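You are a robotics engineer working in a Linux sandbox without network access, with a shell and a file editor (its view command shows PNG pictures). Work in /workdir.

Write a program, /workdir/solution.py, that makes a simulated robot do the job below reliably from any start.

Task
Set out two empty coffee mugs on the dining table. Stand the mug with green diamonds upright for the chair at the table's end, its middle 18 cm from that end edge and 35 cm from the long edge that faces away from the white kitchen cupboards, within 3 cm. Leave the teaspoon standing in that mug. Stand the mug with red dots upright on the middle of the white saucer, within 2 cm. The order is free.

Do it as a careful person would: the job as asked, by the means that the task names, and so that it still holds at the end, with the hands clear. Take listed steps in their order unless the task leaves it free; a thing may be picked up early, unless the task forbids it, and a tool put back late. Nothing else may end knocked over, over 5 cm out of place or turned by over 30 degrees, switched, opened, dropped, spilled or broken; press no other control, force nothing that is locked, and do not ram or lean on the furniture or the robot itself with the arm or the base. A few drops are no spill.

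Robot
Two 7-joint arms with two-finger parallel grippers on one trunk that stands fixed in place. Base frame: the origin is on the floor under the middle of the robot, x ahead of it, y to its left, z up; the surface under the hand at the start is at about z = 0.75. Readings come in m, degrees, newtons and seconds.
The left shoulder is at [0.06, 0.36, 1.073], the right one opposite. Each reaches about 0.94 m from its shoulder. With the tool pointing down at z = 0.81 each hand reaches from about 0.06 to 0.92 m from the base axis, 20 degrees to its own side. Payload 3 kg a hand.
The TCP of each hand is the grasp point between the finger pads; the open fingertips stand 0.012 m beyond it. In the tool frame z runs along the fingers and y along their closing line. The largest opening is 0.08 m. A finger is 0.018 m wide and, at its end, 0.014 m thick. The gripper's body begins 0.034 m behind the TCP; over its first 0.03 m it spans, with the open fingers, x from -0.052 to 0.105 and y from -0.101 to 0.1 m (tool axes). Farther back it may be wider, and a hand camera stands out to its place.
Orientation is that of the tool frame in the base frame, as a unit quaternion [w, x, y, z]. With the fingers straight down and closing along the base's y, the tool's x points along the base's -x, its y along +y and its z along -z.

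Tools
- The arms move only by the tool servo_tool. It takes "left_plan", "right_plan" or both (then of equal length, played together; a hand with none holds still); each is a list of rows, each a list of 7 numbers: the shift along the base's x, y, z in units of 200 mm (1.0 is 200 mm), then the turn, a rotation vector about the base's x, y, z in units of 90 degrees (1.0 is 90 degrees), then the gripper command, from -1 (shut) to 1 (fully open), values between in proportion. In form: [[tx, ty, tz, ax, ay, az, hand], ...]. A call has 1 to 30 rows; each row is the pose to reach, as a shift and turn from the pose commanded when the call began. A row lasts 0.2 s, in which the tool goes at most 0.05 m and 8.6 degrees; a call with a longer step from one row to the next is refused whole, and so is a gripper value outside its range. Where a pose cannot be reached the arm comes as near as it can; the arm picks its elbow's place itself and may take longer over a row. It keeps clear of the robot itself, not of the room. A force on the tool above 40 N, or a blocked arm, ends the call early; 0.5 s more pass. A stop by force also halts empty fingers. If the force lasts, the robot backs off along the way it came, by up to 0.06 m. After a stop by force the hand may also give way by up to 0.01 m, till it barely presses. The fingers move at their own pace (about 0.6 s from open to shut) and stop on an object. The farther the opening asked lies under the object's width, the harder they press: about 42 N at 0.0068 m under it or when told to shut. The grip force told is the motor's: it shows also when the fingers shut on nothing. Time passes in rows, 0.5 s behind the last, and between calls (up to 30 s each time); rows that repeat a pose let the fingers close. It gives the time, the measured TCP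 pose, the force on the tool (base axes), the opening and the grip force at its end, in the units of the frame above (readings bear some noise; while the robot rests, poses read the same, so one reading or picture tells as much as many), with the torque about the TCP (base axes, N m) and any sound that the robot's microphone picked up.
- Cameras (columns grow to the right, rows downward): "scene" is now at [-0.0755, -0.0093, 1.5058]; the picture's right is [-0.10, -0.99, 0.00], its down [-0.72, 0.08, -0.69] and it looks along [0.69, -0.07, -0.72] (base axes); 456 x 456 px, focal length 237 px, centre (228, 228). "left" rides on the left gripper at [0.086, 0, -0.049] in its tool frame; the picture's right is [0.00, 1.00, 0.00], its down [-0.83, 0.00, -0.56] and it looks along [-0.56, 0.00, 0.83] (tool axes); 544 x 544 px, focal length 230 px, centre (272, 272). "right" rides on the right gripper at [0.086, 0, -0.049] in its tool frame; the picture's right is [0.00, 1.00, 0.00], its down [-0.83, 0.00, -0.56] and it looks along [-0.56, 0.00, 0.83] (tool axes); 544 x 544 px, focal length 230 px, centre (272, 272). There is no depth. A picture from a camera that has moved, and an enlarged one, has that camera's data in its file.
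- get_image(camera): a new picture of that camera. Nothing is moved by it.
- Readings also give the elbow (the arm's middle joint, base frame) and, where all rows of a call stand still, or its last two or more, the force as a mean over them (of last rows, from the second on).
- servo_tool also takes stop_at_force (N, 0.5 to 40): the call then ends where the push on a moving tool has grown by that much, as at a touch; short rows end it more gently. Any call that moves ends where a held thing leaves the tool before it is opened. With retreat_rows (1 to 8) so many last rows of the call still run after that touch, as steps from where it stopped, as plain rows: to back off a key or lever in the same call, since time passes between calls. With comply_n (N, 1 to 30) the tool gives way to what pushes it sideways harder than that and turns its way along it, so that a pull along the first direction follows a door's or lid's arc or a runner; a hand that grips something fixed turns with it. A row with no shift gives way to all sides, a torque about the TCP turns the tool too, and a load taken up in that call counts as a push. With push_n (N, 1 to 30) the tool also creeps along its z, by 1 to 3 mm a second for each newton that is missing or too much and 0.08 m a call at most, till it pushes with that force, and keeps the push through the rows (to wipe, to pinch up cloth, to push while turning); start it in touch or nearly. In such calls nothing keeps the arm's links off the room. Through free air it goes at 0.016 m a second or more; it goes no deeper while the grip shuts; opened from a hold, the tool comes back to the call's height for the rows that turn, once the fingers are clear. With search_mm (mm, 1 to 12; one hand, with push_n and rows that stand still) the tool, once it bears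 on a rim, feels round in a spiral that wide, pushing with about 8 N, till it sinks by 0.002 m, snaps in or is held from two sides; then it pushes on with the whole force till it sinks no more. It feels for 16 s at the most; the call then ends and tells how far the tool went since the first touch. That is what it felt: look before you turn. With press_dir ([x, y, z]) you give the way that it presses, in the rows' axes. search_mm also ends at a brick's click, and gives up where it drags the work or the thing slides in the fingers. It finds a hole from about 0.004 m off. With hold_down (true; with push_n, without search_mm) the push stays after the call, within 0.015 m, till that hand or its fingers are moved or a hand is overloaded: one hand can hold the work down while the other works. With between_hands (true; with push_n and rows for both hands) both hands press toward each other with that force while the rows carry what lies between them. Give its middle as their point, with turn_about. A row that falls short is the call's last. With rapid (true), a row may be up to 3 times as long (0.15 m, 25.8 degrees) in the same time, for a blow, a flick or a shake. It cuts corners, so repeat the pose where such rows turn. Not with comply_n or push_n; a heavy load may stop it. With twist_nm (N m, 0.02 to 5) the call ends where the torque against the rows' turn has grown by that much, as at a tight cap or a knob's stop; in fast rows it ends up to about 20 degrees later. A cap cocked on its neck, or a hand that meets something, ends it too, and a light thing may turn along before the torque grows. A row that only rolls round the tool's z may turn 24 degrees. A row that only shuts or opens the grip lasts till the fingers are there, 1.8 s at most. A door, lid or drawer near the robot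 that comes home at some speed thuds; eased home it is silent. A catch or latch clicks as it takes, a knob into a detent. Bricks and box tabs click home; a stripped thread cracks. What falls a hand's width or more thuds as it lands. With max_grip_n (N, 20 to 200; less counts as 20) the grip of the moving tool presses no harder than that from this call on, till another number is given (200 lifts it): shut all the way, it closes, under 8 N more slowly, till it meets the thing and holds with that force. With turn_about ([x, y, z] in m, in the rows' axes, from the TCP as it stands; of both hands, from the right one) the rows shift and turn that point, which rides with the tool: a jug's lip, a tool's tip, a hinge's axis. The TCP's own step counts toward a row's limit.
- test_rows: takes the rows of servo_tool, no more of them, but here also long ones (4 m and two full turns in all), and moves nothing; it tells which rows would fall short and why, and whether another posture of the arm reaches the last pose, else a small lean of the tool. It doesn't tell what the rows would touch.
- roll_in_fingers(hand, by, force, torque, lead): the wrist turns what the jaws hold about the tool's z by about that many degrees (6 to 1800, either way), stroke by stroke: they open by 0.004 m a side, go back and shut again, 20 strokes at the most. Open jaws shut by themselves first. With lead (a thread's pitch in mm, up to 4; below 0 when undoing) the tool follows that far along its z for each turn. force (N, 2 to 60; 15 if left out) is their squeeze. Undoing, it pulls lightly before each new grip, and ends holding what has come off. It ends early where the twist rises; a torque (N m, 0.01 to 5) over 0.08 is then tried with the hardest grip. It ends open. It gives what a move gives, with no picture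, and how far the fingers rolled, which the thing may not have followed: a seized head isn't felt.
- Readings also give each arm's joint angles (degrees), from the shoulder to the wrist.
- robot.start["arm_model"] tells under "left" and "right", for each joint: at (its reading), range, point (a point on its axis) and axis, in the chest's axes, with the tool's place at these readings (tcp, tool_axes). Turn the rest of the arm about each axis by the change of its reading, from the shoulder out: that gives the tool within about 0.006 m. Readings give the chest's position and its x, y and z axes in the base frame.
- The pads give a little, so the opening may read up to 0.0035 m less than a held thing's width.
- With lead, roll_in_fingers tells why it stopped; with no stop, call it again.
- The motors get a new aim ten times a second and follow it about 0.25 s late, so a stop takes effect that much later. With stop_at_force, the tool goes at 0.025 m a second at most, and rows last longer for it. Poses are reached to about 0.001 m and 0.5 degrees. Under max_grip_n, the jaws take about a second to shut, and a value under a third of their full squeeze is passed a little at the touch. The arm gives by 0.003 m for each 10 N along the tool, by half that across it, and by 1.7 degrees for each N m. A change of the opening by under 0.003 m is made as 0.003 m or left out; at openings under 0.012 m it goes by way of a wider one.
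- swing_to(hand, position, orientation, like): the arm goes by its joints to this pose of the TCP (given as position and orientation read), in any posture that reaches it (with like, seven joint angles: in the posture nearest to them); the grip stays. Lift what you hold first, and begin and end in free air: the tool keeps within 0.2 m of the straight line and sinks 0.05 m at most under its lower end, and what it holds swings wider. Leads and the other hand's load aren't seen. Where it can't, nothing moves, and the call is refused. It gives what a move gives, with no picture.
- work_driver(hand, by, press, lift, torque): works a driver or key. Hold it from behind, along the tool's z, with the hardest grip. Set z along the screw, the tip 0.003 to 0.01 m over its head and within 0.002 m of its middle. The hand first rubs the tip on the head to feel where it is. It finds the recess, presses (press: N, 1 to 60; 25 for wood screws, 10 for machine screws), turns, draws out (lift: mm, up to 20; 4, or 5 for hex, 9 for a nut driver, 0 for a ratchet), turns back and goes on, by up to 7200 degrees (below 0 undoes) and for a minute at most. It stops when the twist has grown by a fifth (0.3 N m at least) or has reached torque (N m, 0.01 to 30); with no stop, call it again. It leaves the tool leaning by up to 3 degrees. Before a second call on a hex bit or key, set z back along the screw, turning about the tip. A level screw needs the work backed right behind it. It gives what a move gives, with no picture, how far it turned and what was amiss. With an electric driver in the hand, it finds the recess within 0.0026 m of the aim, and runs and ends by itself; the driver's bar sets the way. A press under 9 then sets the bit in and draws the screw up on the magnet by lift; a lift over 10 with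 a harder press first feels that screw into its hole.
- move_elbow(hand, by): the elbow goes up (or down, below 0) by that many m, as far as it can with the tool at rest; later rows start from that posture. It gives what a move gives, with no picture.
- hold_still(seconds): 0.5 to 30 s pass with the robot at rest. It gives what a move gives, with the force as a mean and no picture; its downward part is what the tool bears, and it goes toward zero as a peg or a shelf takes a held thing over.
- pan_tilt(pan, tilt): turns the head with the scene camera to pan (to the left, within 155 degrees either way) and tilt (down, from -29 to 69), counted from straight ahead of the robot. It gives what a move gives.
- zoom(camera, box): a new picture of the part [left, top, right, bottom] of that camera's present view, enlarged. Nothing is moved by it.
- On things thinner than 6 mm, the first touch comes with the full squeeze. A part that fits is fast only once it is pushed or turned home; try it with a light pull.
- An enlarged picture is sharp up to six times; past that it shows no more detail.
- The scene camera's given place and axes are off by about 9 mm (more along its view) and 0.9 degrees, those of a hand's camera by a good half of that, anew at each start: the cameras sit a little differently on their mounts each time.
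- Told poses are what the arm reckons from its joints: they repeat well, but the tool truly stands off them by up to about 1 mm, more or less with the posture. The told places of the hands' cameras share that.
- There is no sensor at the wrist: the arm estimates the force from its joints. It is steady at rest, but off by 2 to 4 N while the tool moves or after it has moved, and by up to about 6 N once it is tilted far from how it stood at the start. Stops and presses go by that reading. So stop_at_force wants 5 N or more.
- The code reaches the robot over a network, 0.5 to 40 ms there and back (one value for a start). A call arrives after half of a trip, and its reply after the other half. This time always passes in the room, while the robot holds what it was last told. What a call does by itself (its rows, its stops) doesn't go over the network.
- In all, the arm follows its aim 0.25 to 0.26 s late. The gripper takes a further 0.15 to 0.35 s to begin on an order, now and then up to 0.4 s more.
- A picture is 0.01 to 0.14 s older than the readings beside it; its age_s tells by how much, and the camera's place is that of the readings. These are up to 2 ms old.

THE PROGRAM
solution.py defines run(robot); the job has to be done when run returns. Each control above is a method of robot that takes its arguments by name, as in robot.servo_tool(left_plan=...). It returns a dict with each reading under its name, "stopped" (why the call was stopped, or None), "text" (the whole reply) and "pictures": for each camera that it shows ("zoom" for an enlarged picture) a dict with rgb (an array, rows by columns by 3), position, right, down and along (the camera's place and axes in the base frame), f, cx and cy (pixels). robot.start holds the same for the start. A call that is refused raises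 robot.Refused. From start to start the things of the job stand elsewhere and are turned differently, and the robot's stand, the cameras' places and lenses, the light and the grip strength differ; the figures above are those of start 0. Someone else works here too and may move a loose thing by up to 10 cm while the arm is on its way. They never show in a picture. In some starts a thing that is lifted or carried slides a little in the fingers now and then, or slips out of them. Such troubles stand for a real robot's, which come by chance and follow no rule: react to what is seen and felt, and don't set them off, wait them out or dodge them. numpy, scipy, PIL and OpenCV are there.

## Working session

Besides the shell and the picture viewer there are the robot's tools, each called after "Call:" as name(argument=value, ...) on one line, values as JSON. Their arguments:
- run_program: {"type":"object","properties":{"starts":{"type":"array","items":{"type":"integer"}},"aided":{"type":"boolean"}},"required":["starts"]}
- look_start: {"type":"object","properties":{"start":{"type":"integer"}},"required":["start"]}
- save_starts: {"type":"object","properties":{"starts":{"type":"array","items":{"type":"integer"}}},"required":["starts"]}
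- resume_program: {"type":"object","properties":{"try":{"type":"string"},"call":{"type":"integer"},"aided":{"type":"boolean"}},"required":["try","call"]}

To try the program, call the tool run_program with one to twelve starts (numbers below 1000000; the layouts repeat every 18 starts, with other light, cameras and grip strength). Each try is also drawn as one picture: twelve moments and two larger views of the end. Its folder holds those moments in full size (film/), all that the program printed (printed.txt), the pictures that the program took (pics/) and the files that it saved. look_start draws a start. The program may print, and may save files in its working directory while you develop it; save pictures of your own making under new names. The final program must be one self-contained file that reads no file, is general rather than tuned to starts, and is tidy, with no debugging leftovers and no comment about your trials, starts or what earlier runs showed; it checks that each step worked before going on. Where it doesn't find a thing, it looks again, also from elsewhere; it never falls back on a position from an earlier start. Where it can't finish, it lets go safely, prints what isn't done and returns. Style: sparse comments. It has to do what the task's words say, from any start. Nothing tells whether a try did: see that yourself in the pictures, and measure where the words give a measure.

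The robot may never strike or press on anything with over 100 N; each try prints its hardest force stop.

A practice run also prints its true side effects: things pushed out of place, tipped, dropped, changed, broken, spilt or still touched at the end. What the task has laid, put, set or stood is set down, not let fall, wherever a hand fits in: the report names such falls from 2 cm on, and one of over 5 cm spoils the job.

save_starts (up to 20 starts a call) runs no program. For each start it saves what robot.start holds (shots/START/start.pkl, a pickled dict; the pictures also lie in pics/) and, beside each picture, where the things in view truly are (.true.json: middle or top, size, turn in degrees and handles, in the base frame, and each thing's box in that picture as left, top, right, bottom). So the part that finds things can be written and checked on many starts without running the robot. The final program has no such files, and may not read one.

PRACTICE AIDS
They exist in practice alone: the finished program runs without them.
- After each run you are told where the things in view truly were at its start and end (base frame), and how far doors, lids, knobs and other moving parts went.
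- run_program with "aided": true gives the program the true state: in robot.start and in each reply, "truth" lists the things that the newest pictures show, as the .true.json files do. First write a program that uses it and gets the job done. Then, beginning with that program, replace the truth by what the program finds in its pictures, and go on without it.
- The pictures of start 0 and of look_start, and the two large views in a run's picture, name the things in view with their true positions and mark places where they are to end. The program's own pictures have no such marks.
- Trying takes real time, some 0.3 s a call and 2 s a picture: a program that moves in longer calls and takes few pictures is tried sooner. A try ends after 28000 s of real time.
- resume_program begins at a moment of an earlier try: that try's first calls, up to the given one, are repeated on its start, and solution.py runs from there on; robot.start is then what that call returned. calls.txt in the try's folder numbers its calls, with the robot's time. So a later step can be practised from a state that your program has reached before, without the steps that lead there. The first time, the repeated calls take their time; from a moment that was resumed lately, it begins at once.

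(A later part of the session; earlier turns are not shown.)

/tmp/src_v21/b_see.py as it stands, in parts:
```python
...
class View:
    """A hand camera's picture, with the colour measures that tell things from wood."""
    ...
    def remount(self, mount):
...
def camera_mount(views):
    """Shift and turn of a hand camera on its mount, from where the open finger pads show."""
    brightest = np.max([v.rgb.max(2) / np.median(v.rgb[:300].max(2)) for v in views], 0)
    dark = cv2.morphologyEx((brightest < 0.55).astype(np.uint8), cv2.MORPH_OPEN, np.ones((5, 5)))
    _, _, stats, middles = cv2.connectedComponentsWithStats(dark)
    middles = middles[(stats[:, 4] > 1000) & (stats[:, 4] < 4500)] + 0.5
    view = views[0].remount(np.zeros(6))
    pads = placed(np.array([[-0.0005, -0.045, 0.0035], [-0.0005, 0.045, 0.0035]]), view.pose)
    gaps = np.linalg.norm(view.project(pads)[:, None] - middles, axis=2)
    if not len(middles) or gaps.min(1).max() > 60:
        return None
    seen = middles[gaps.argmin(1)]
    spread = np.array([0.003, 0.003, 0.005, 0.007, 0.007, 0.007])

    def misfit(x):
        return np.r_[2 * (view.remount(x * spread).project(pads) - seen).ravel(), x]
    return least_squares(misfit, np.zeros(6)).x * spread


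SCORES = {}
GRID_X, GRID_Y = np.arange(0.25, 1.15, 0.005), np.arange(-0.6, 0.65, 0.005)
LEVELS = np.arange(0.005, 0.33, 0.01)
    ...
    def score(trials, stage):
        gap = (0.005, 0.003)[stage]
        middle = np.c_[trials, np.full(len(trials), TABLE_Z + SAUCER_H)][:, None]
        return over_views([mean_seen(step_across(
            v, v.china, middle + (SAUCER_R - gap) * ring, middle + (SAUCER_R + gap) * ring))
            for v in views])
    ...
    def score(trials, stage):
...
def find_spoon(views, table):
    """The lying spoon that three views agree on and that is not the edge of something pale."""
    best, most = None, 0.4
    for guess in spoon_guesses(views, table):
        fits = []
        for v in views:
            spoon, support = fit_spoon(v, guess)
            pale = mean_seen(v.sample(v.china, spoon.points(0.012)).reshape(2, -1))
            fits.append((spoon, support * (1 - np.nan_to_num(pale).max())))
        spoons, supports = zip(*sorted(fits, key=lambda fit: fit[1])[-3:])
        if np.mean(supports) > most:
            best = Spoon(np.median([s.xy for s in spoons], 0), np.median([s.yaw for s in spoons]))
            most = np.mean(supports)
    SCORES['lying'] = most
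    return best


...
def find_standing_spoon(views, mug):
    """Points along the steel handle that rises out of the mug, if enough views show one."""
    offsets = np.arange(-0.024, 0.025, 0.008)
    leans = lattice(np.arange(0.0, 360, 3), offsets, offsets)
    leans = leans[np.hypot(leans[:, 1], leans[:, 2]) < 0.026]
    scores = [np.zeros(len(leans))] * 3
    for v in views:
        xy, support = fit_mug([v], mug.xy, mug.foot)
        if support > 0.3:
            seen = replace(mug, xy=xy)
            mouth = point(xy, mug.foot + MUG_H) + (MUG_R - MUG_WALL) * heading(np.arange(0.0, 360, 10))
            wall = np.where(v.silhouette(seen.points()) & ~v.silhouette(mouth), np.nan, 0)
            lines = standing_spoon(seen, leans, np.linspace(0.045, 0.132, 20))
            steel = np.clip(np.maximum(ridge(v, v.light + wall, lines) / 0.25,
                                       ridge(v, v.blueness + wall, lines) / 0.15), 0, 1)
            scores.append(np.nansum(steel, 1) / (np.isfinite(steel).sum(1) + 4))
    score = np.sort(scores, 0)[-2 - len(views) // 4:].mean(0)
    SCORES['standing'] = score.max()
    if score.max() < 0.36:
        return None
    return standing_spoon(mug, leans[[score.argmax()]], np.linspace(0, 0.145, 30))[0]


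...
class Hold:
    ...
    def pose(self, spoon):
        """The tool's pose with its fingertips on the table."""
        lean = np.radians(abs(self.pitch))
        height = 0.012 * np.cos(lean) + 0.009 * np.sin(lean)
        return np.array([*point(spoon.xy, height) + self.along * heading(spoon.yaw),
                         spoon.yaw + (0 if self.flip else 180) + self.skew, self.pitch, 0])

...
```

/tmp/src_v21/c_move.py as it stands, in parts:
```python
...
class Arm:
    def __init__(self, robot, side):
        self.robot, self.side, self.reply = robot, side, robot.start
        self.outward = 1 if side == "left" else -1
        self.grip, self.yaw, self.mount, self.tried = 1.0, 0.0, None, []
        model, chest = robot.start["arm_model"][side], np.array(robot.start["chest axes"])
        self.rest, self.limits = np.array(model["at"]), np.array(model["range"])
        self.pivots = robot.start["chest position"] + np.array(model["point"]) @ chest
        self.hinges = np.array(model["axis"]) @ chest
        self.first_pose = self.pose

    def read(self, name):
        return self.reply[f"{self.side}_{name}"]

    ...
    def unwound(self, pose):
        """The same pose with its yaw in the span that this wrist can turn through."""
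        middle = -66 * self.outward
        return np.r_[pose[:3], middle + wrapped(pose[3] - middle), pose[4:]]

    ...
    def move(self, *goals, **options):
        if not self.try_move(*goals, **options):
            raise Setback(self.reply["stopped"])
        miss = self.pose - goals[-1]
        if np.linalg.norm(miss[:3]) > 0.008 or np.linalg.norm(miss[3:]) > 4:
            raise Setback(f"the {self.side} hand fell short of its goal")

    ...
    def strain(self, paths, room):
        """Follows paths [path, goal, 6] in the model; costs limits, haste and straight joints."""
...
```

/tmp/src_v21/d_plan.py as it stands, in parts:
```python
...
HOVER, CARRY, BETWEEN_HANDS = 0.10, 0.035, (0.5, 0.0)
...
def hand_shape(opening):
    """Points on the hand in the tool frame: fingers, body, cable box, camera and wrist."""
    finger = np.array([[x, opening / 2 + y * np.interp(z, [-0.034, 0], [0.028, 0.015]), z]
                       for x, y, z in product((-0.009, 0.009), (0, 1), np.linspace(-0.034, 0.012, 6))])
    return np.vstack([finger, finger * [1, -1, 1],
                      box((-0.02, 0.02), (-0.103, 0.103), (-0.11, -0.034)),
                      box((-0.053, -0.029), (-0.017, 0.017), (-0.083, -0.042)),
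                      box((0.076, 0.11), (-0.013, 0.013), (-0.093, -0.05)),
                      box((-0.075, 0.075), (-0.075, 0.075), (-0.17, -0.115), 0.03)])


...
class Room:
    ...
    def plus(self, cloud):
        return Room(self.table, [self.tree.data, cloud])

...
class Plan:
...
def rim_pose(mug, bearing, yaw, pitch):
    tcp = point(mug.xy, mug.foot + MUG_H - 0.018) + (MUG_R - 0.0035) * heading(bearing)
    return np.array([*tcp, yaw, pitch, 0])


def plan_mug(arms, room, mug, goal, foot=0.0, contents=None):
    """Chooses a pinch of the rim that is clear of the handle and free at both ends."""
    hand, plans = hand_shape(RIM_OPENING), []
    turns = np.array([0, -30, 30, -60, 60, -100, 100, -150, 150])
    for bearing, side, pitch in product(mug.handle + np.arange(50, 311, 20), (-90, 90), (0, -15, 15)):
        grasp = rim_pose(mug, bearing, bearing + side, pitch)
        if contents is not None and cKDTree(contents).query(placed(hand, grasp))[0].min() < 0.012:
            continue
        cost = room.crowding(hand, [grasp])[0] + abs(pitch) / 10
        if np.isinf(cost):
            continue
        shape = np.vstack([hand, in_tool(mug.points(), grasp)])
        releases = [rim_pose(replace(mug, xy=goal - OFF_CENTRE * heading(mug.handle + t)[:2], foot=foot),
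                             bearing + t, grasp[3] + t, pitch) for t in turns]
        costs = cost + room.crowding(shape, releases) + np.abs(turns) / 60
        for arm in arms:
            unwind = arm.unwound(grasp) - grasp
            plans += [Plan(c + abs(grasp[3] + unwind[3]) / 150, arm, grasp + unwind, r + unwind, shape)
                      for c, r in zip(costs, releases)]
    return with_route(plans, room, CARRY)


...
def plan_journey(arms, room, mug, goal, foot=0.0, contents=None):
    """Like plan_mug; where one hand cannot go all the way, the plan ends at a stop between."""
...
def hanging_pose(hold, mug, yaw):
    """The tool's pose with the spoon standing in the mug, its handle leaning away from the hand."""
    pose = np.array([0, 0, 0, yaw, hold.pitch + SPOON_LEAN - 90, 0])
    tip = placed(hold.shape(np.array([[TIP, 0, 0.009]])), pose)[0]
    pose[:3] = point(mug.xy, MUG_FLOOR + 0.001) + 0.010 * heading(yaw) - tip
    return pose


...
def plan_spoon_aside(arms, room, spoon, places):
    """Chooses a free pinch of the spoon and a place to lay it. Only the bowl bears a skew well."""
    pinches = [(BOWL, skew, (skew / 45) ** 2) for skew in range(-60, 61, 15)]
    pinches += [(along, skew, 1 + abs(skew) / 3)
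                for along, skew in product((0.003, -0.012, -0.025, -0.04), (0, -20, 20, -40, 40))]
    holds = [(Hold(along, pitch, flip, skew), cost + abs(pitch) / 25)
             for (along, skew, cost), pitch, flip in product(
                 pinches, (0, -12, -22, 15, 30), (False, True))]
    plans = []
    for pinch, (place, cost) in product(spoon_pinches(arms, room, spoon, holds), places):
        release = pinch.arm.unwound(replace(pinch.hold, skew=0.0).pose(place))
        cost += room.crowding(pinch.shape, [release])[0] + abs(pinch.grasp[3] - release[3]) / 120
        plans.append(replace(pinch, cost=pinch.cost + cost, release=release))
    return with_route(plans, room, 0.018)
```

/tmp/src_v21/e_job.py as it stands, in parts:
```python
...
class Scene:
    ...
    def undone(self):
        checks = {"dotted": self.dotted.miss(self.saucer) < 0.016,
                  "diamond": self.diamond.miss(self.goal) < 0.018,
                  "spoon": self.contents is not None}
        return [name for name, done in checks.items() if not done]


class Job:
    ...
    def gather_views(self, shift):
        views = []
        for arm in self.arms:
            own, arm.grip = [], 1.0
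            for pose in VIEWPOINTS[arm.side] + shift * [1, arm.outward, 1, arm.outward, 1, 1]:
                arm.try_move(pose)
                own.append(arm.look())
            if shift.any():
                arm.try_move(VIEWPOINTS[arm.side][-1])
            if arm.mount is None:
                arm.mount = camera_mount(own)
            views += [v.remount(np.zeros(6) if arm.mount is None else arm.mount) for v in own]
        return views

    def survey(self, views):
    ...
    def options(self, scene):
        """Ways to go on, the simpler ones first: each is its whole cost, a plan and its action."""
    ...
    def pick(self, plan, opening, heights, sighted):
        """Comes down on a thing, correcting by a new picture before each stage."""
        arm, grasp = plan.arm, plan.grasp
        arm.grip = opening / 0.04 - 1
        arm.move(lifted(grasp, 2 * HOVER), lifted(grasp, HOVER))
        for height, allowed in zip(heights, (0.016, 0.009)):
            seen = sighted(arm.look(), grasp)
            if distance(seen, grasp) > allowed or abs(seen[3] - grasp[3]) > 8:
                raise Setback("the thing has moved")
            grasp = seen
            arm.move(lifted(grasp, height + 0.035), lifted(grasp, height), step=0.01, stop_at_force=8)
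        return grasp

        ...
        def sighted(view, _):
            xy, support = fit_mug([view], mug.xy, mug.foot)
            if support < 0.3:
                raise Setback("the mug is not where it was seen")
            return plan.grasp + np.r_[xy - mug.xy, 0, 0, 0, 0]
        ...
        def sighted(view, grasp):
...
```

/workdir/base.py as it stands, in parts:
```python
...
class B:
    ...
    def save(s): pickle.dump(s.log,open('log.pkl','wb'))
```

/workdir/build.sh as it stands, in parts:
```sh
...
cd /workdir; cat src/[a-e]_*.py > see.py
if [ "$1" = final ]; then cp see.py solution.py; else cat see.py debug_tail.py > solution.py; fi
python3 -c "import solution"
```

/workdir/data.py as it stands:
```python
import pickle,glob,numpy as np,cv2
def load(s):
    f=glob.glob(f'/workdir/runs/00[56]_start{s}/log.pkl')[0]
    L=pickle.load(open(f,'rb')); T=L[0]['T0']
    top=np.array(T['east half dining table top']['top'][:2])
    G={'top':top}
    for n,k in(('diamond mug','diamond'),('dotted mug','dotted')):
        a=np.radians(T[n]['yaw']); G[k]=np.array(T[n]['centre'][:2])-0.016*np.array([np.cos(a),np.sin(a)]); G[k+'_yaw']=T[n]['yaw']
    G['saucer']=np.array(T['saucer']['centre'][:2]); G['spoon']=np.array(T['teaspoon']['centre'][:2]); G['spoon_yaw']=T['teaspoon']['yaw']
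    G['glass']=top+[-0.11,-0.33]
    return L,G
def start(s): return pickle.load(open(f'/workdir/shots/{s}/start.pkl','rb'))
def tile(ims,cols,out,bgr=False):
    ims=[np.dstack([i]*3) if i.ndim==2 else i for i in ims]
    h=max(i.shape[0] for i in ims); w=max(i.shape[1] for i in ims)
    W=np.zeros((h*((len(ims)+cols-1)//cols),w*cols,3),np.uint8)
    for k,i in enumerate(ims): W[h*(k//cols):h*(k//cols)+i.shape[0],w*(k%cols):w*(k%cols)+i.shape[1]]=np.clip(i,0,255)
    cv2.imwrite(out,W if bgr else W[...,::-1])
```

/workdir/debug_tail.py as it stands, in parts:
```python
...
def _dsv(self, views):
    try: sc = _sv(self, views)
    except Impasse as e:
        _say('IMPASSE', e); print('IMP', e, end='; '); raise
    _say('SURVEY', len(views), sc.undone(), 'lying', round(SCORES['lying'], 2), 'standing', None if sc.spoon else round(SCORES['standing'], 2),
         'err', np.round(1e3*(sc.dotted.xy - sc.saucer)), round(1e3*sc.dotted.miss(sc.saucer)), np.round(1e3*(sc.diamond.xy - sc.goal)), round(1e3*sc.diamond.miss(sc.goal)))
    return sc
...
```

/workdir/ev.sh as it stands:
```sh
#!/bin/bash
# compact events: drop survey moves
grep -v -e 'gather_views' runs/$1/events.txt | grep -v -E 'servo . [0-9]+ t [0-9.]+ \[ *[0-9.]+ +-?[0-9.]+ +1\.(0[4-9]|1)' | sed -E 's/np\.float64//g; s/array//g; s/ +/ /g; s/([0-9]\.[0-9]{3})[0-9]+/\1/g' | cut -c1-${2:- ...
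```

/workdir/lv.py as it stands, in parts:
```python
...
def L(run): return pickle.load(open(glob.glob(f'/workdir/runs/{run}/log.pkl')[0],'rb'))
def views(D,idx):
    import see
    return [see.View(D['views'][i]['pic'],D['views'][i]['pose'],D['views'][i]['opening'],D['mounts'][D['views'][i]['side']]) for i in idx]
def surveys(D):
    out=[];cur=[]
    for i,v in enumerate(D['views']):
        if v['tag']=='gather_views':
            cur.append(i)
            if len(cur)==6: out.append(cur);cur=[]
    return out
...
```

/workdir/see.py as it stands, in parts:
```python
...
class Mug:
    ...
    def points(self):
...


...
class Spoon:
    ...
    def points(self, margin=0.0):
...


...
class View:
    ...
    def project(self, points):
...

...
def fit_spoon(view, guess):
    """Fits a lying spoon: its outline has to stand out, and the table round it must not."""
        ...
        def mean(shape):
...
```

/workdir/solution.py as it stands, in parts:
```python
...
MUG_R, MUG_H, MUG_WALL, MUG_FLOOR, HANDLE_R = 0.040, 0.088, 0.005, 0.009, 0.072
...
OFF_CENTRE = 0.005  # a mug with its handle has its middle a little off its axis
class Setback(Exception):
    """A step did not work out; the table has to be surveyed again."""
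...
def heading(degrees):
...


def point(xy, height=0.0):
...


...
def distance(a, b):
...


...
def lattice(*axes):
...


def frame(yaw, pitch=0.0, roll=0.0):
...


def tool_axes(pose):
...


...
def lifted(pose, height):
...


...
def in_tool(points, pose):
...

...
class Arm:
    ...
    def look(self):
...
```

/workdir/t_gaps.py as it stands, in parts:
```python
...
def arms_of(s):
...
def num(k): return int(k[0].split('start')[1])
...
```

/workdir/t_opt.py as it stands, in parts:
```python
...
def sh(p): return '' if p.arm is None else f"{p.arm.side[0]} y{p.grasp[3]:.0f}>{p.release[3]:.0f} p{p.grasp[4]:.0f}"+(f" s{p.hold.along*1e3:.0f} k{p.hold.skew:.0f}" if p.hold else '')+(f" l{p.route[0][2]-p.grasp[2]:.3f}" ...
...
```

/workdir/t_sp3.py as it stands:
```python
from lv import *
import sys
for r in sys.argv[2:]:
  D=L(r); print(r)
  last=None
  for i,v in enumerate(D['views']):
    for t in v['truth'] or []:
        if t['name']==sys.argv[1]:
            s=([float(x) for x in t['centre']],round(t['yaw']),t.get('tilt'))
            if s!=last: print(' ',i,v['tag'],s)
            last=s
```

```bash
cd /workdir && python3 - <<'E'
import re
p='src/d_plan.py'; s=open(p).read()
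s=s.replace("range(-60, 61, 15)","range(-45, 46, 15)")
open(p,'w').write(s)
E
./build.sh
cat > t_two.py <<'E'
from t_gaps import *
from lv import *
from t_opt import sh
from multiprocessing import Pool
def one(a):
    r,ks=a.split(':'); ks=[int(k) for k in ks.split(',')]
    D=L(r); SV=surveys(D); idx=sum((SV[k] for k in ks),[]); job=Job.__new__(Job); job.table=None
    sc=job.survey(views(D,idx)); job.arms=arms_of(num((r,))); job.undone=sc.undone(); job.steps_taken=2
    out=f'{a} L{num((r,))%18} {job.undone} dia {sc.diamond.xy} spoon {sc.spoon}'
    for o in job.options(sc):
        if np.isfinite(o[0]): out+=f'\n  {o[0]:.1f} {o[2].__name__} {sh(o[1])}'
    return out
if __name__=='__main__':
    with Pool(2) as p:
        for o in p.imap(one,sys.argv[1:]): print(o,flush=True)
E
time python3 t_two.py 020_start100:2 020_start94:3,4 021_start102:3,4 021_start103:3,4 021_start106:2 021_start90:5,6 019_start36:3,4 018_start58:2
```

```text
020_start100:2 L10 ['spoon'] dia [ 0.8  -0.28] spoon Spoon(xy=array([ 0.78, -0.08]), yaw=np.float64(270.75))
  8.4 lay_spoon_aside r y61>80 p-12 s47 k-30 l0.018 to[ 0.67 -0.17] leap 0.09
  11.4 move_diamond r y0>0 p0 l0.035 to[ 0.62 -0.38] leap 0.09
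  10.9 move_diamond r y0>0 p0 l0.035 to[ 0.84 -0.32] leap 0.09
  12.5 move_diamond r y0>0 p0 l0.035 to[ 0.56 -0.24] leap 0.09
  15.3 move_diamond r y0>0 p0 l0.035 to[ 0.7 -0.3] leap 0.09
  13.9 move_diamond r y0>0 p0 l0.035 to[ 0.78 -0.26] leap 0.09
  11.6 move_diamond r y0>0 p0 l0.035 to[0.64 0.14] leap 0.09
020_start94:3,4 L4 ['spoon'] dia [ 0.74 -0.23] spoon Spoon(xy=array([ 0.75, -0.06]), yaw=np.float64(95.25))
  12.9 lay_spoon_aside r y-55>120 p0 s47 k30 l0.018 to[ 0.58 -0.32] leap 0.09
  24.9 move_diamond r y4>4 p0 l0.035 to[ 0.55 -0.26] leap 0.09
  17.9 move_diamond r y-16>-16 p0 l0.035 to[ 0.51 -0.21] leap 0.09
  24.8 move_diamond r y4>4 p0 l0.035 to[ 0.63 -0.26] leap 0.09
  15.1 move_diamond r y4>4 p0 l0.035 to[ 0.84 -0.34] leap 0.09
  16.7 move_diamond r y4>4 p0 l0.035 to[ 0.71 -0.26] leap 0.09
  16.7 move_diamond r y24>24 p0 l0.035 to[ 0.48 -0.13] leap 0.09
021_start102:3,4 L12 ['spoon'] dia [ 0.8  -0.22] spoon Spoon(xy=array([0.79, 0.01]), yaw=np.float64(96.75))
  9.1 lay_spoon_aside l y-98>-240 p-12 s47 k-15 l0.018 to[ 0.66 -0.04] leap 0.09
  15.3 move_diamond r y8>8 p0 l0.035 to[ 0.8  -0.34] leap 0.09
  15.3 move_diamond r y8>8 p0 l0.035 to[ 0.72 -0.34] leap 0.09
  15.3 move_diamond r y8>8 p0 l0.035 to[ 0.64 -0.3 ] leap 0.09
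  15.3 move_diamond r y8>8 p0 l0.035 to[ 0.56 -0.26] leap 0.09
  15.3 move_diamond r y8>8 p0 l0.035 to[ 0.56 -0.34] leap 0.09
  15.3 move_diamond r y8>8 p0 l0.035 to[ 0.8  -0.26] leap 0.09
021_start103:3,4 L13 ['spoon'] dia [ 0.7  -0.17] spoon Spoon(xy=array([0.7, 0.1]), yaw=np.float64(86.25))
  33.1 lay_spoon_aside l y-94>-240 p-12 s-12 k0 l0.125 to[ 0.51 -0.19] leap 0.09
  39.2 move_diamond r y8>8 p0 l0.035 to[ 0.69 -0.16] leap 0.09
  39.2 move_diamond r y8>8 p0 l0.035 to[ 0.77 -0.16] leap 0.09
  23.7 move_diamond r y8>8 p0 l0.035 to[ 0.61 -0.16] leap 0.09
  23.7 move_diamond r y8>8 p0 l0.035 to[ 0.53 -0.14] leap 0.09
  23.7 move_diamond r y8>8 p0 l0.035 to[ 0.55 -0.22] leap 0.09
  24.3 move_diamond r y48>48 p0 l0.035 to[ 0.5  -0.15] leap 0.09
021_start106:2 L16 ['spoon'] dia [ 0.75 -0.27] spoon Spoon(xy=array([ 0.72, -0.05]), yaw=np.float64(72.75))
  6.5 lay_spoon_aside l y28>-60 p-22 s47 k-45 l0.018 to[ 0.62 -0.24] leap 0.09
  12.6 move_diamond r y-4>-4 p0 l0.035 to[ 0.78 -0.3 ] leap 0.09
  15.0 move_diamond r y-4>-4 p0 l0.035 to[ 0.62 -0.3 ] leap 0.09
  12.6 move_diamond r y-4>-4 p0 l0.035 to[ 0.7 -0.3] leap 0.09
  15.5 move_diamond r y-4>-4 p0 l0.035 to[ 0.54 -0.26] leap 0.09
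  17.0 move_diamond r y-24>-24 p0 l0.035 to[ 0.51 -0.19] leap 0.09
  12.6 move_diamond r y-4>-4 p0 l0.035 to[ 0.79 -0.3 ] leap 0.09
021_start90:5,6 L0 ['diamond', 'spoon'] dia [ 0.5  -0.12] spoon Spoon(xy=array([ 0.75, -0.03]), yaw=np.float64(284.25))
  100.1 move_diamond r y4>4 p0 l0.035 to[ 0.76 -0.21] leap 0.09
  43.8 move_diamond r y4>4 p0 l0.035 to[ 0.76 -0.21] leap 0.09
  7.4 lay_spoon_aside r y89>120 p-12 s47 k-15 l0.018 to[ 0.62 -0.28] leap 0.09
  14.2 move_diamond l y4>4 p0 l0.035 to[ 0.5  -0.24] leap 0.09
  12.9 move_diamond l y4>4 p0 l0.035 to[ 0.5  -0.16] leap 0.09
019_start36:3,4 L0 ['diamond', 'spoon'] dia [ 0.49 -0.14] spoon Spoon(xy=array([ 0.75, -0.03]), yaw=np.float64(283.5))
  100.2 move_diamond r y16>16 p0 l0.035 to[ 0.74 -0.13] leap 0.09
  33.0 move_diamond r y16>16 p0 l0.035 to[ 0.74 -0.13] leap 0.09
  7.9 lay_spoon_aside r y88>120 p-12 s47 k-15 l0.018 to[ 0.62 -0.28] leap 0.09
  17.3 move_diamond l y-4>-4 p0 l0.035 to[ 0.49 -0.24] leap 0.09
  13.0 move_diamond l y-4>-4 p0 l0.035 to[ 0.49 -0.16] leap 0.09
  49.7 move_diamond l y16>16 p0 l0.035 to[ 0.56 -0.2 ] leap 0.09
  19.4 move_diamond r y-4>-4 p0 l0.035 to[0.5  0.24] leap 0.09
  17.1 move_diamond r y16>-14 p0 l0.035 to[0.49 0.25] leap 0.09
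018_start58:2 L4 ['spoon'] dia [ 0.75 -0.22] spoon Spoon(xy=array([ 0.74, -0.06]), yaw=np.float64(94.5))
  15.4 lay_spoon_aside l y-130>-240 p30 s47 k-45 l0.018 to[ 0.58 -0.28] leap 0.09
  28.3 move_diamond r y4>4 p0 l0.035 to[ 0.55 -0.26] leap 0.09
  25.6 move_diamond r y-16>-16 p0 l0.035 to[ 0.51 -0.21] leap 0.09
  20.5 move_diamond r y4>4 p0 l0.035 to[ 0.77 -0.26] leap 0.09
  39.7 move_diamond r y4>4 p0 l0.035 to[ 0.63 -0.24] leap 0.09
  25.3 move_diamond r y24>24 p0 l0.035 to[ 0.48 -0.13] leap 0.09
  20.2 move_diamond r y24>24 p0 l0.035 to[0.59 0.17] leap 0.09
real	3m16.988s
user	5m37.617s
sys	0m2.053s
```

```bash
cd /workdir && ./ev.sh 021_start90 230 | grep -n -B14 "SETBACK the thing has moved" | grep -E "look|fit_spoon|find_spoon|STEP|SETB|servo" ; python3 t_sp3.py teaspoon 021_start90 | head -20
```

```text
202-STEP lay_spoon_aside
203- servo r 17 t 381.9 [ 0.765 -0.077 0.864 89.177 -12.019 -0.076] w 0.054 F [-0.5, -1.4, 1.1] j [ 22 50 -2 75 16 52 -79] 
204-look 49 right pick
205-fit_spoon (Spoon(xy=([ 0.754, -0.035]), yaw=(281.25)), 0.626) 0.0s
206- servo r 8 t 385.3 [ 0.763 -0.081 0.793 86.499 -12.025 0.043] w 0.054 F [1.2, -0.4, -0.6] j [ 22 56 -3 75 19 46 -79] 
207-look 50 right pick
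208-fit_spoon (Spoon(xy=([ 0.751, -0.025]), yaw=(282.75)), 0.504) 0.0s
209:SETBACK the thing has moved
261-STEP lay_spoon_aside
262- servo r 19 t 495.4 [ 0.766 -0.075 0.864 104.067 -21.932 0.005] w 0.052 F [0.7, -1.1, -0.2] j [ 12 53 9 70 18 57 -97] 
263-look 63 right pick
264-fit_spoon (Spoon(xy=([ 0.755, -0.035]), yaw=(282.75)), 0.589) 0.0s
265- servo r 8 t 498.8 [ 0.766 -0.082 0.794 103.158 -21.918 0.017] w 0.052 F [-0.8, 0.0, -0.3] j [ 11 59 10 70 18 52 -98] 
266-look 64 right pick
267-fit_spoon (Spoon(xy=([ 0.753, -0.025]), yaw=(282.75)), 0.627) 0.0s
268:SETBACK the thing has moved
021_start90
  0 gather_views ([0.753, -0.03, 0.757], -77, 0)
  79 gather_views ([0.6, -0.239, 0.757], -60, 0)
  107 stand_spoon ([0.739, -0.151, 0.931], -61, 75)
  108 gather_views ([0.735, -0.149, 0.824], -54, 78)
```

```bash
cd /workdir && cat > t_ov.py <<'E'
from lv import *
from see import *
import cv2
def ov(r,idxs,tr):
    D=L(r); ims=[]
    for i in idxs:
        v=views(D,[i])[0]; im=np.ascontiguousarray(D['views'][i]['pic']['rgb']).copy()
        im=cv2.resize(im,None,fx=2,fy=2,interpolation=cv2.INTER_CUBIC)
        s,sup=fit_spoon(v,tr)
        for sp,c in((tr,(0,255,0)),(s,(255,0,0))):
            for p in v.project(sp.points())*2: cv2.circle(im,(int(p[0]),int(p[1])),1,c,-1)
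        c=(v.project(tr.points())*2).mean(0).astype(int); x0=int(np.clip(c[0]-300,0,488)); y0=int(np.clip(c[1]-300,0,488))
        ims.append(im[y0:y0+600,x0:x0+600])
    from PIL import Image
    Image.fromarray(np.hstack(ims)).save('/tmp/m.png')
ov('021_start90',[49,50],Spoon(np.array([0.753,-0.030]),283.))
E
python3 t_ov.py
```

```text
(no output)
```

View /tmp/m.png

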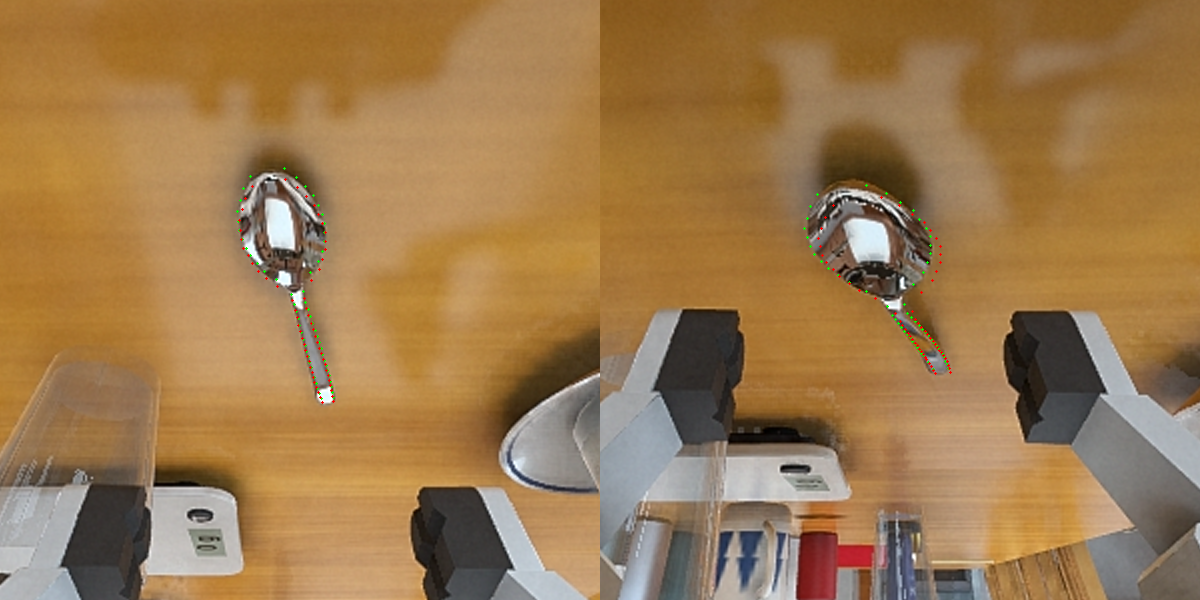

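```bash
cd /workdir && python3 - <<'E'
def sub(p,a,b):
    s=open(p).read(); assert s.count(a)==1,(p,a,s.count(a)); open(p,'w').write(s.replace(a,b))
sub('src/e_job.py','''        for height, allowed in zip(heights, (0.016, 0.009)):
            seen = sighted(arm.look(), grasp)
            if distance(seen, grasp) > allowed or abs(seen[3] - grasp[3]) > 8:
                raise Setback("the thing has moved")
            grasp = seen
''','''        for height in heights:
            grasp = sighted(arm.look(), grasp)
            if distance(grasp, plan.grasp) > 0.016 or abs(grasp[3] - plan.grasp[3]) > 8:
                raise Setback("the thing has moved")
''')
sub('src/b_see.py',"SCORES = {}\n","")
sub('src/b_see.py',"    SCORES['lying'] = most\n","")
sub('src/b_see.py',"    SCORES['standing'] = score.max()\n","")
sub('debug_tail.py',""" 'lying', round(SCORES['lying'], 2), 'standing', None if sc.spoon else round(SCORES['standing'], 2),""","")
E
./build.sh final; awk 'length>100{print FILENAME":"FNR": "length": "$0}' src/*.py; python3 -m pyflakes solution.py 2>&1 | head; python3 -m pycodestyle --max-line-length=100 solution.py 2>&1 | head -30; grep -n -B4 -A2 "^# ---" solution.py
```

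```text
src/b_see.py:102: 101:         plan = cv2.warpPerspective(np.where(self.hidden, outside, image).astype(np.float32), mapping,
src/b_see.py:359: 101:         np.add.at(kernel, tuple(np.rint((shape @ frame(yaw).T)[:, :2] / cell + 45).astype(int).T), 1)
src/b_see.py:412: 103:             mouth = point(xy, mug.foot + MUG_H) + (MUG_R - MUG_WALL) * heading(np.arange(0.0, 360, 10))
src/b_see.py:428: 101:     The camera is on the bowl's side unless flipped. Jaws that come down askew swing the spoon round.
src/b_see.py:448: 101:         return in_tool(point((0, 0)) + points, replace(self, skew=0.0).pose(Spoon(np.zeros(2), 0.0)))
src/c_move.py:53: 102:             turns = Rotation.from_matrix(tool_axes(part) @ tool_axes(start).T).as_rotvec(degrees=True)
src/c_move.py:87: 102:         return View(picture, self.pose, self.width, np.zeros(6) if self.mount is None else self.mount)
src/c_move.py:100: 103:         jacobian = np.stack([np.c_[np.cross(h, tcp - p), 0.3 * h] for h, p in zip(hinges, pivots)], -1)
src/d_plan.py:20: 103:                        for x, y, z in product((-0.009, 0.009), (0, 1), np.linspace(-0.034, 0.012, 6))])
src/d_plan.py:114: 101:             cost += plan.arm.strain(np.array([[lifted(plan.grasp, 2 * HOVER), *route]]), room)[0] / 3
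src/d_plan.py:128: 102:     for bearing, side, pitch in product(mug.handle + np.arange(50, 311, 20), (-90, 90), (0, -15, 15)):
src/d_plan.py:136: 105:         releases = [rim_pose(replace(mug, xy=goal - OFF_CENTRE * heading(mug.handle + t)[:2], foot=foot),
src/d_plan.py:141: 103:             plans += [Plan(c + abs(grasp[3] + unwind[3]) / 150, arm, grasp + unwind, r + unwind, shape)
src/d_plan.py:202: 101:             swing = [grasp - [0, 0, 0, back, 0, 0] for back in (0, hold.skew / 3, hold.skew * 2 / 3)]
src/d_plan.py:216: 103:         releases = [pinch.arm.unwound(hanging_pose(pinch.hold, mug, yaw)) for yaw in range(0, 360, 20)]
src/e_job.py:104: 103:             placing = plan_journey(self.arms, room, scene.diamond, scene.goal, contents=scene.contents)
src/e_job.py:110: 103:         """The spoon goes in as it lies or is laid aside first, for which the mug may have to yield."""
src/e_job.py:111: 102:         arms, spoon, mug, room = self.arms, scene.spoon, scene.diamond, scene.room("spoon", "diamond")
src/e_job.py:120: 101:             return plan_spoon_aside(arms, room.plus(replace(mug, xy=mug_at).points()), spoon, places)
src/e_job.py:144: 101:         """Surveys the table, from more sides if need be, and picks a step; None when all is done."""
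src/e_job.py:172: 102:             arm.move(lifted(grasp, height + 0.035), lifted(grasp, height), step=0.01, stop_at_force=8)
python3.13: No module named pyflakes
python3.13: No module named pycodestyle
87-def in_tool(points, pose):
88-    return (points - pose[:3]) @ tool_axes(pose)
89-
90-
91:# ---------------------------------------------------------------- seeing
92-
93-@dataclass
--
600-                                     side + np.linspace(0.12, 0.45, 60))
601-    return Table(yaw, side, end) if min(side_strength, end_strength) > 0.4 else None
602-
603-
604:# ---------------------------------------------------------------- moving
605-
606-def between(poses, step, turn=7.0):
--
729-                cost[(margin < 3) | (np.linalg.norm(error, axis=1) > 0.003)] = np.inf
730-        return cost
731-
732-
733:# ---------------------------------------------------------------- planning
734-
735-ROOMY, TIGHTEST = 0.035, 0.008
--
994-        plans.append(replace(pinch, cost=pinch.cost + cost, release=release))
995-    return with_route(plans, room, 0.018)
996-
997-
998:# ---------------------------------------------------------------- the job
999-
1000-VIEWPOINTS = {"left": np.array([[0.66, 0.38, 1.05, -50, 5, 0], [0.68, 0.22, 1.08, 0, 25, 0],
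```

```bash
cd /workdir && python3 - <<'E'
def sub(p,a,b):
    p='src/'+p; s=open(p).read(); assert s.count(a)==1,(p,a,s.count(a)); open(p,'w').write(s.replace(a,b))
sub('b_see.py','''        plan = cv2.warpPerspective(np.where(self.hidden, outside, image).astype(np.float32), mapping,
                                   (len(ys), len(xs)), borderValue=outside,
''','''        visible = np.where(self.hidden, outside, image).astype(np.float32)
        plan = cv2.warpPerspective(visible, mapping, (len(ys), len(xs)), borderValue=outside,
''')
sub('b_see.py','''        np.add.at(kernel, tuple(np.rint((shape @ frame(yaw).T)[:, :2] / cell + 45).astype(int).T), 1)
''','''        cells = np.rint((shape @ frame(yaw).T)[:, :2] / cell + 45).astype(int)
        np.add.at(kernel, tuple(cells.T), 1)
''')
sub('b_see.py','''    scores = [np.zeros(len(leans))] * 3
''','''    ring, scores = heading(np.arange(0.0, 360, 10)), [np.zeros(len(leans))] * 3
''')
sub('b_see.py','''(MUG_R - MUG_WALL) * heading(np.arange(0.0, 360, 10))''','''(MUG_R - MUG_WALL) * ring''')
sub('b_see.py','''Jaws that come down askew swing the spoon round.''','''Skewed jaws swing the spoon round.''')
sub('b_see.py','''        return in_tool(point((0, 0)) + points, replace(self, skew=0.0).pose(Spoon(np.zeros(2), 0.0)))
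''','''        spoon = Spoon(np.zeros(2), 0.0)
        return in_tool(point(spoon.xy) + points, replace(self, skew=0.0).pose(spoon))
''')
sub('c_move.py','''            turns = Rotation.from_matrix(tool_axes(part) @ tool_axes(start).T).as_rotvec(degrees=True)
            rows = np.c_[(part[:, :3] - start[:3]) / 0.2, turns / 90, np.full(len(part), self.grip)]
''','''            turns = Rotation.from_matrix(tool_axes(part) @ tool_axes(start).T)
            rows = np.c_[(part[:, :3] - start[:3]) / 0.2, turns.as_rotvec(degrees=True) / 90,
                         np.full(len(part), self.grip)]
''')
sub('c_move.py','''        return View(picture, self.pose, self.width, np.zeros(6) if self.mount is None else self.mount)
''','''        return View(picture, self.pose, self.width, self.mount)
''')
sub('c_move.py','''        self.grip, self.yaw, self.mount, self.tried = 1.0, 0.0, None, []
''','''        self.grip, self.yaw, self.mount, self.tried = 1.0, 0.0, np.zeros(6), []
''')
sub('e_job.py','''            if arm.mount is None:
                arm.mount = camera_mount(own)
            views += [v.remount(np.zeros(6) if arm.mount is None else arm.mount) for v in own]
''','''            if not arm.mount.any():
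                arm.mount = camera_mount(own)
            views += [v.remount(arm.mount) for v in own]
''')
sub('b_see.py','''gaps.min(1).max() > 60:
        return None
''','''gaps.min(1).max() > 60:
        return np.zeros(6)
''')
sub('c_move.py','''        jacobian = np.stack([np.c_[np.cross(h, tcp - p), 0.3 * h] for h, p in zip(hinges, pivots)], -1)
        return tcp, turn @ tool_axes(self.first_pose), jacobian, pivots[5]
''','''        columns = [np.c_[np.cross(h, tcp - p), 0.3 * h] for h, p in zip(hinges, pivots)]
        return tcp, turn @ tool_axes(self.first_pose), np.stack(columns, -1), pivots[5]
''')
sub('d_plan.py','''                       for x, y, z in product((-0.009, 0.009), (0, 1), np.linspace(-0.034, 0.012, 6))])
''','''                       for x, y, z in lattice((-0.009, 0.009), (0, 1), np.linspace(-0.034, 0.012, 6))])
''')
sub('d_plan.py','''    finger = np.array([[x, opening / 2 + y * np.interp(z, [-0.034, 0], [0.028, 0.015]), z]
                       for x, y, z in lattice((-0.009, 0.009), (0, 1), np.linspace(-0.034, 0.012, 6))])
''','''    finger = lattice((-0.009, 0.009), (0, 1), np.linspace(-0.034, 0.012, 6))
    finger[:, 1] = opening / 2 + finger[:, 1] * np.interp(finger[:, 2], [-0.034, 0], [0.028, 0.015])
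''')
sub('d_plan.py','''            cost += plan.arm.strain(np.array([[lifted(plan.grasp, 2 * HOVER), *route]]), room)[0] / 3
''','''            path = [lifted(plan.grasp, 2 * HOVER), *route]
            cost += plan.arm.strain(np.array([path]), room)[0] / 3
''')
sub('d_plan.py','''    for bearing, side, pitch in product(mug.handle + np.arange(50, 311, 20), (-90, 90), (0, -15, 15)):
''','''    ends = [replace(mug, xy=goal - OFF_CENTRE * heading(mug.handle + turn)[:2], foot=foot)
            for turn in turns]
    bearings = mug.handle + np.arange(50, 311, 20)
    for bearing, side, pitch in product(bearings, (-90, 90), (0, -15, 15)):
''')
sub('d_plan.py','''        releases = [rim_pose(replace(mug, xy=goal - OFF_CENTRE * heading(mug.handle + t)[:2], foot=foot),
                             bearing + t, grasp[3] + t, pitch) for t in turns]
''','''        releases = [rim_pose(end, bearing + t, grasp[3] + t, pitch) for end, t in zip(ends, turns)]
''')
sub('d_plan.py','''            unwind = arm.unwound(grasp) - grasp
            plans += [Plan(c + abs(grasp[3] + unwind[3]) / 150, arm, grasp + unwind, r + unwind, shape)
''','''            own = arm.unwound(grasp)
            plans += [Plan(c + abs(own[3]) / 150, arm, own, r + own - grasp, shape)
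''')
sub('d_plan.py','''            swing = [grasp - [0, 0, 0, back, 0, 0] for back in (0, hold.skew / 3, hold.skew * 2 / 3)]
''','''            swing = [grasp - [0, 0, 0, hold.skew * share, 0, 0] for share in (0, 1 / 3, 2 / 3)]
''')
sub('d_plan.py','''        releases = [pinch.arm.unwound(hanging_pose(pinch.hold, mug, yaw)) for yaw in range(0, 360, 20)]
''','''        releases = [pinch.arm.unwound(hanging_pose(pinch.hold, mug, yaw))
                    for yaw in range(0, 360, 20)]
''')
sub('e_job.py','''            placing = plan_journey(self.arms, room, scene.diamond, scene.goal, contents=scene.contents)
''','''            placing = plan_journey(self.arms, room, scene.diamond, scene.goal, 0.0, scene.contents)
''')
sub('e_job.py','''        """The spoon goes in as it lies or is laid aside first, for which the mug may have to yield."""
        arms, spoon, mug, room = self.arms, scene.spoon, scene.diamond, scene.room("spoon", "diamond")
''','''        """The spoon goes in as it lies or is first laid aside; the mug may have to make room."""
        arms, spoon, mug = self.arms, scene.spoon, scene.diamond
        room = scene.room("spoon", "diamond")
''')
sub('e_job.py','''            return plan_spoon_aside(arms, room.plus(replace(mug, xy=mug_at).points()), spoon, places)
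''','''            with_mug = room.plus(replace(mug, xy=mug_at).points())
            return plan_spoon_aside(arms, with_mug, spoon, places)
''')
sub('e_job.py','''"""Surveys the table, from more sides if need be, and picks a step; None when all is done."""''','''"""Surveys the table, from more sides if need be, and picks a step; None when done."""''')
sub('e_job.py','''            arm.move(lifted(grasp, height + 0.035), lifted(grasp, height), step=0.01, stop_at_force=8)
''','''            low = lifted(grasp, height)
            arm.move(lifted(low, 0.035), low, step=0.01, stop_at_force=8)
''')
s=open('debug_tail.py').read().replace("np.zeros(6) if self.mount is None else self.mount","self.mount"); open('debug_tail.py','w').write(s)
E
./build.sh final; awk 'length>100{print FILENAME":"FNR": "length": "$0}' src/*.py
python3 - <<'E'
import ast,re
s=open('/workdir/solution.py').read(); t=ast.parse(s)
names=[]
for n in ast.walk(t):
    if isinstance(n,(ast.FunctionDef,ast.ClassDef)): names.append(n.name)
for n in t.body:
    if isinstance(n,ast.Assign):
        for x in ast.walk(n.targets[0]):
            if isinstance(x,ast.Name): names.append(x.id)
    if isinstance(n,(ast.Import,ast.ImportFrom)): names+= [a.asname or a.name for a in n.names]
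print([n for n in names if len(re.findall(r'\b'+n+r'\b',s))<2])
E
time python3 t_two.py 020_start100:2 021_start106:2  020_start100:0 020_start100:1
```

```text
['run']
020_start100:2 L10 ['spoon'] dia [ 0.8  -0.28] spoon Spoon(xy=array([ 0.78, -0.08]), yaw=np.float64(270.75))
  8.4 lay_spoon_aside r y61>80 p-12 s47 k-30 l0.018 to[ 0.67 -0.17] leap 0.09
  11.4 move_diamond r y0>0 p0 l0.035 to[ 0.62 -0.38] leap 0.09
  10.9 move_diamond r y0>0 p0 l0.035 to[ 0.84 -0.32] leap 0.09
  12.5 move_diamond r y0>0 p0 l0.035 to[ 0.56 -0.24] leap 0.09
  15.3 move_diamond r y0>0 p0 l0.035 to[ 0.7 -0.3] leap 0.09
  13.9 move_diamond r y0>0 p0 l0.035 to[ 0.78 -0.26] leap 0.09
  11.6 move_diamond r y0>0 p0 l0.035 to[0.64 0.14] leap 0.09
021_start106:2 L16 ['spoon'] dia [ 0.75 -0.27] spoon Spoon(xy=array([ 0.72, -0.05]), yaw=np.float64(72.75))
  6.5 lay_spoon_aside l y28>-60 p-22 s47 k-45 l0.018 to[ 0.62 -0.24] leap 0.09
  12.6 move_diamond r y-4>-4 p0 l0.035 to[ 0.78 -0.3 ] leap 0.09
  15.0 move_diamond r y-4>-4 p0 l0.035 to[ 0.62 -0.3 ] leap 0.09
  12.6 move_diamond r y-4>-4 p0 l0.035 to[ 0.7 -0.3] leap 0.09
  15.5 move_diamond r y-4>-4 p0 l0.035 to[ 0.54 -0.26] leap 0.09
  17.0 move_diamond r y-24>-24 p0 l0.035 to[ 0.51 -0.19] leap 0.09
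  12.6 move_diamond r y-4>-4 p0 l0.035 to[ 0.79 -0.3 ] leap 0.09
020_start100:0 L10 ['dotted', 'diamond', 'spoon'] dia [ 0.61 -0.27] spoon Spoon(xy=array([ 0.78, -0.08]), yaw=np.float64(270.75))
  0.1 move_dotted l y-8>-8 p0 l0.035 to[ 0.52 -0.01] leap 0.09
  100.0 move_diamond r y0>0 p0 l0.035 to[ 0.8  -0.24] leap 0.09
  8.5 move_diamond r y0>0 p0 l0.035 to[ 0.8  -0.24] leap 0.09
  8.5 lay_spoon_aside r y46>120 p-12 s47 k-45 l0.018 to[ 0.7  -0.12] leap 0.09
  11.1 move_diamond r y0>0 p0 l0.035 to[ 0.59 -0.28] leap 0.09
  11.8 move_diamond r y0>0 p0 l0.035 to[ 0.55 -0.2 ] leap 0.09
  11.6 move_diamond r y0>0 p0 l0.035 to[ 0.68 -0.3 ] leap 0.09
  11.3 move_diamond r y20>20 p0 l0.035 to[ 0.82 -0.33] leap 0.09
  11.6 move_diamond r y0>0 p0 l0.035 to[ 0.76 -0.3 ] leap 0.09
  11.7 move_diamond r y0>0 p0 l0.035 to[ 0.55 -0.12] leap 0.09
020_start100:1 L10 ['diamond', 'spoon'] dia [ 0.61 -0.27] spoon Spoon(xy=array([ 0.78, -0.08]), yaw=np.float64(270.75))
  100.0 move_diamond r y0>0 p0 l0.035 to[ 0.8  -0.31] leap 0.09
  8.3 move_diamond r y0>0 p0 l0.035 to[ 0.8  -0.31] leap 0.09
  9.8 lay_spoon_aside r y136>80 p30 s47 k45 l0.018 to[ 0.71 -0.21] leap 0.09
  11.2 move_diamond r y0>0 p0 l0.035 to[ 0.58 -0.28] leap 0.09
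  13.4 move_diamond r y0>0 p0 l0.035 to[ 0.66 -0.3 ] leap 0.09
  11.4 move_diamond r y0>0 p0 l0.035 to[ 0.56 -0.2 ] leap 0.09
  13.3 move_diamond r y0>0 p0 l0.035 to[ 0.74 -0.3 ] leap 0.09
  11.1 move_diamond r y20>20 p0 l0.035 to[ 0.82 -0.33] leap 0.09
  16.0 move_diamond r y0>0 p0 l0.035 to[ 0.64 -0.22] leap 0.09
real	1m2.250s
user	2m2.531s
sys	0m0.865s
```

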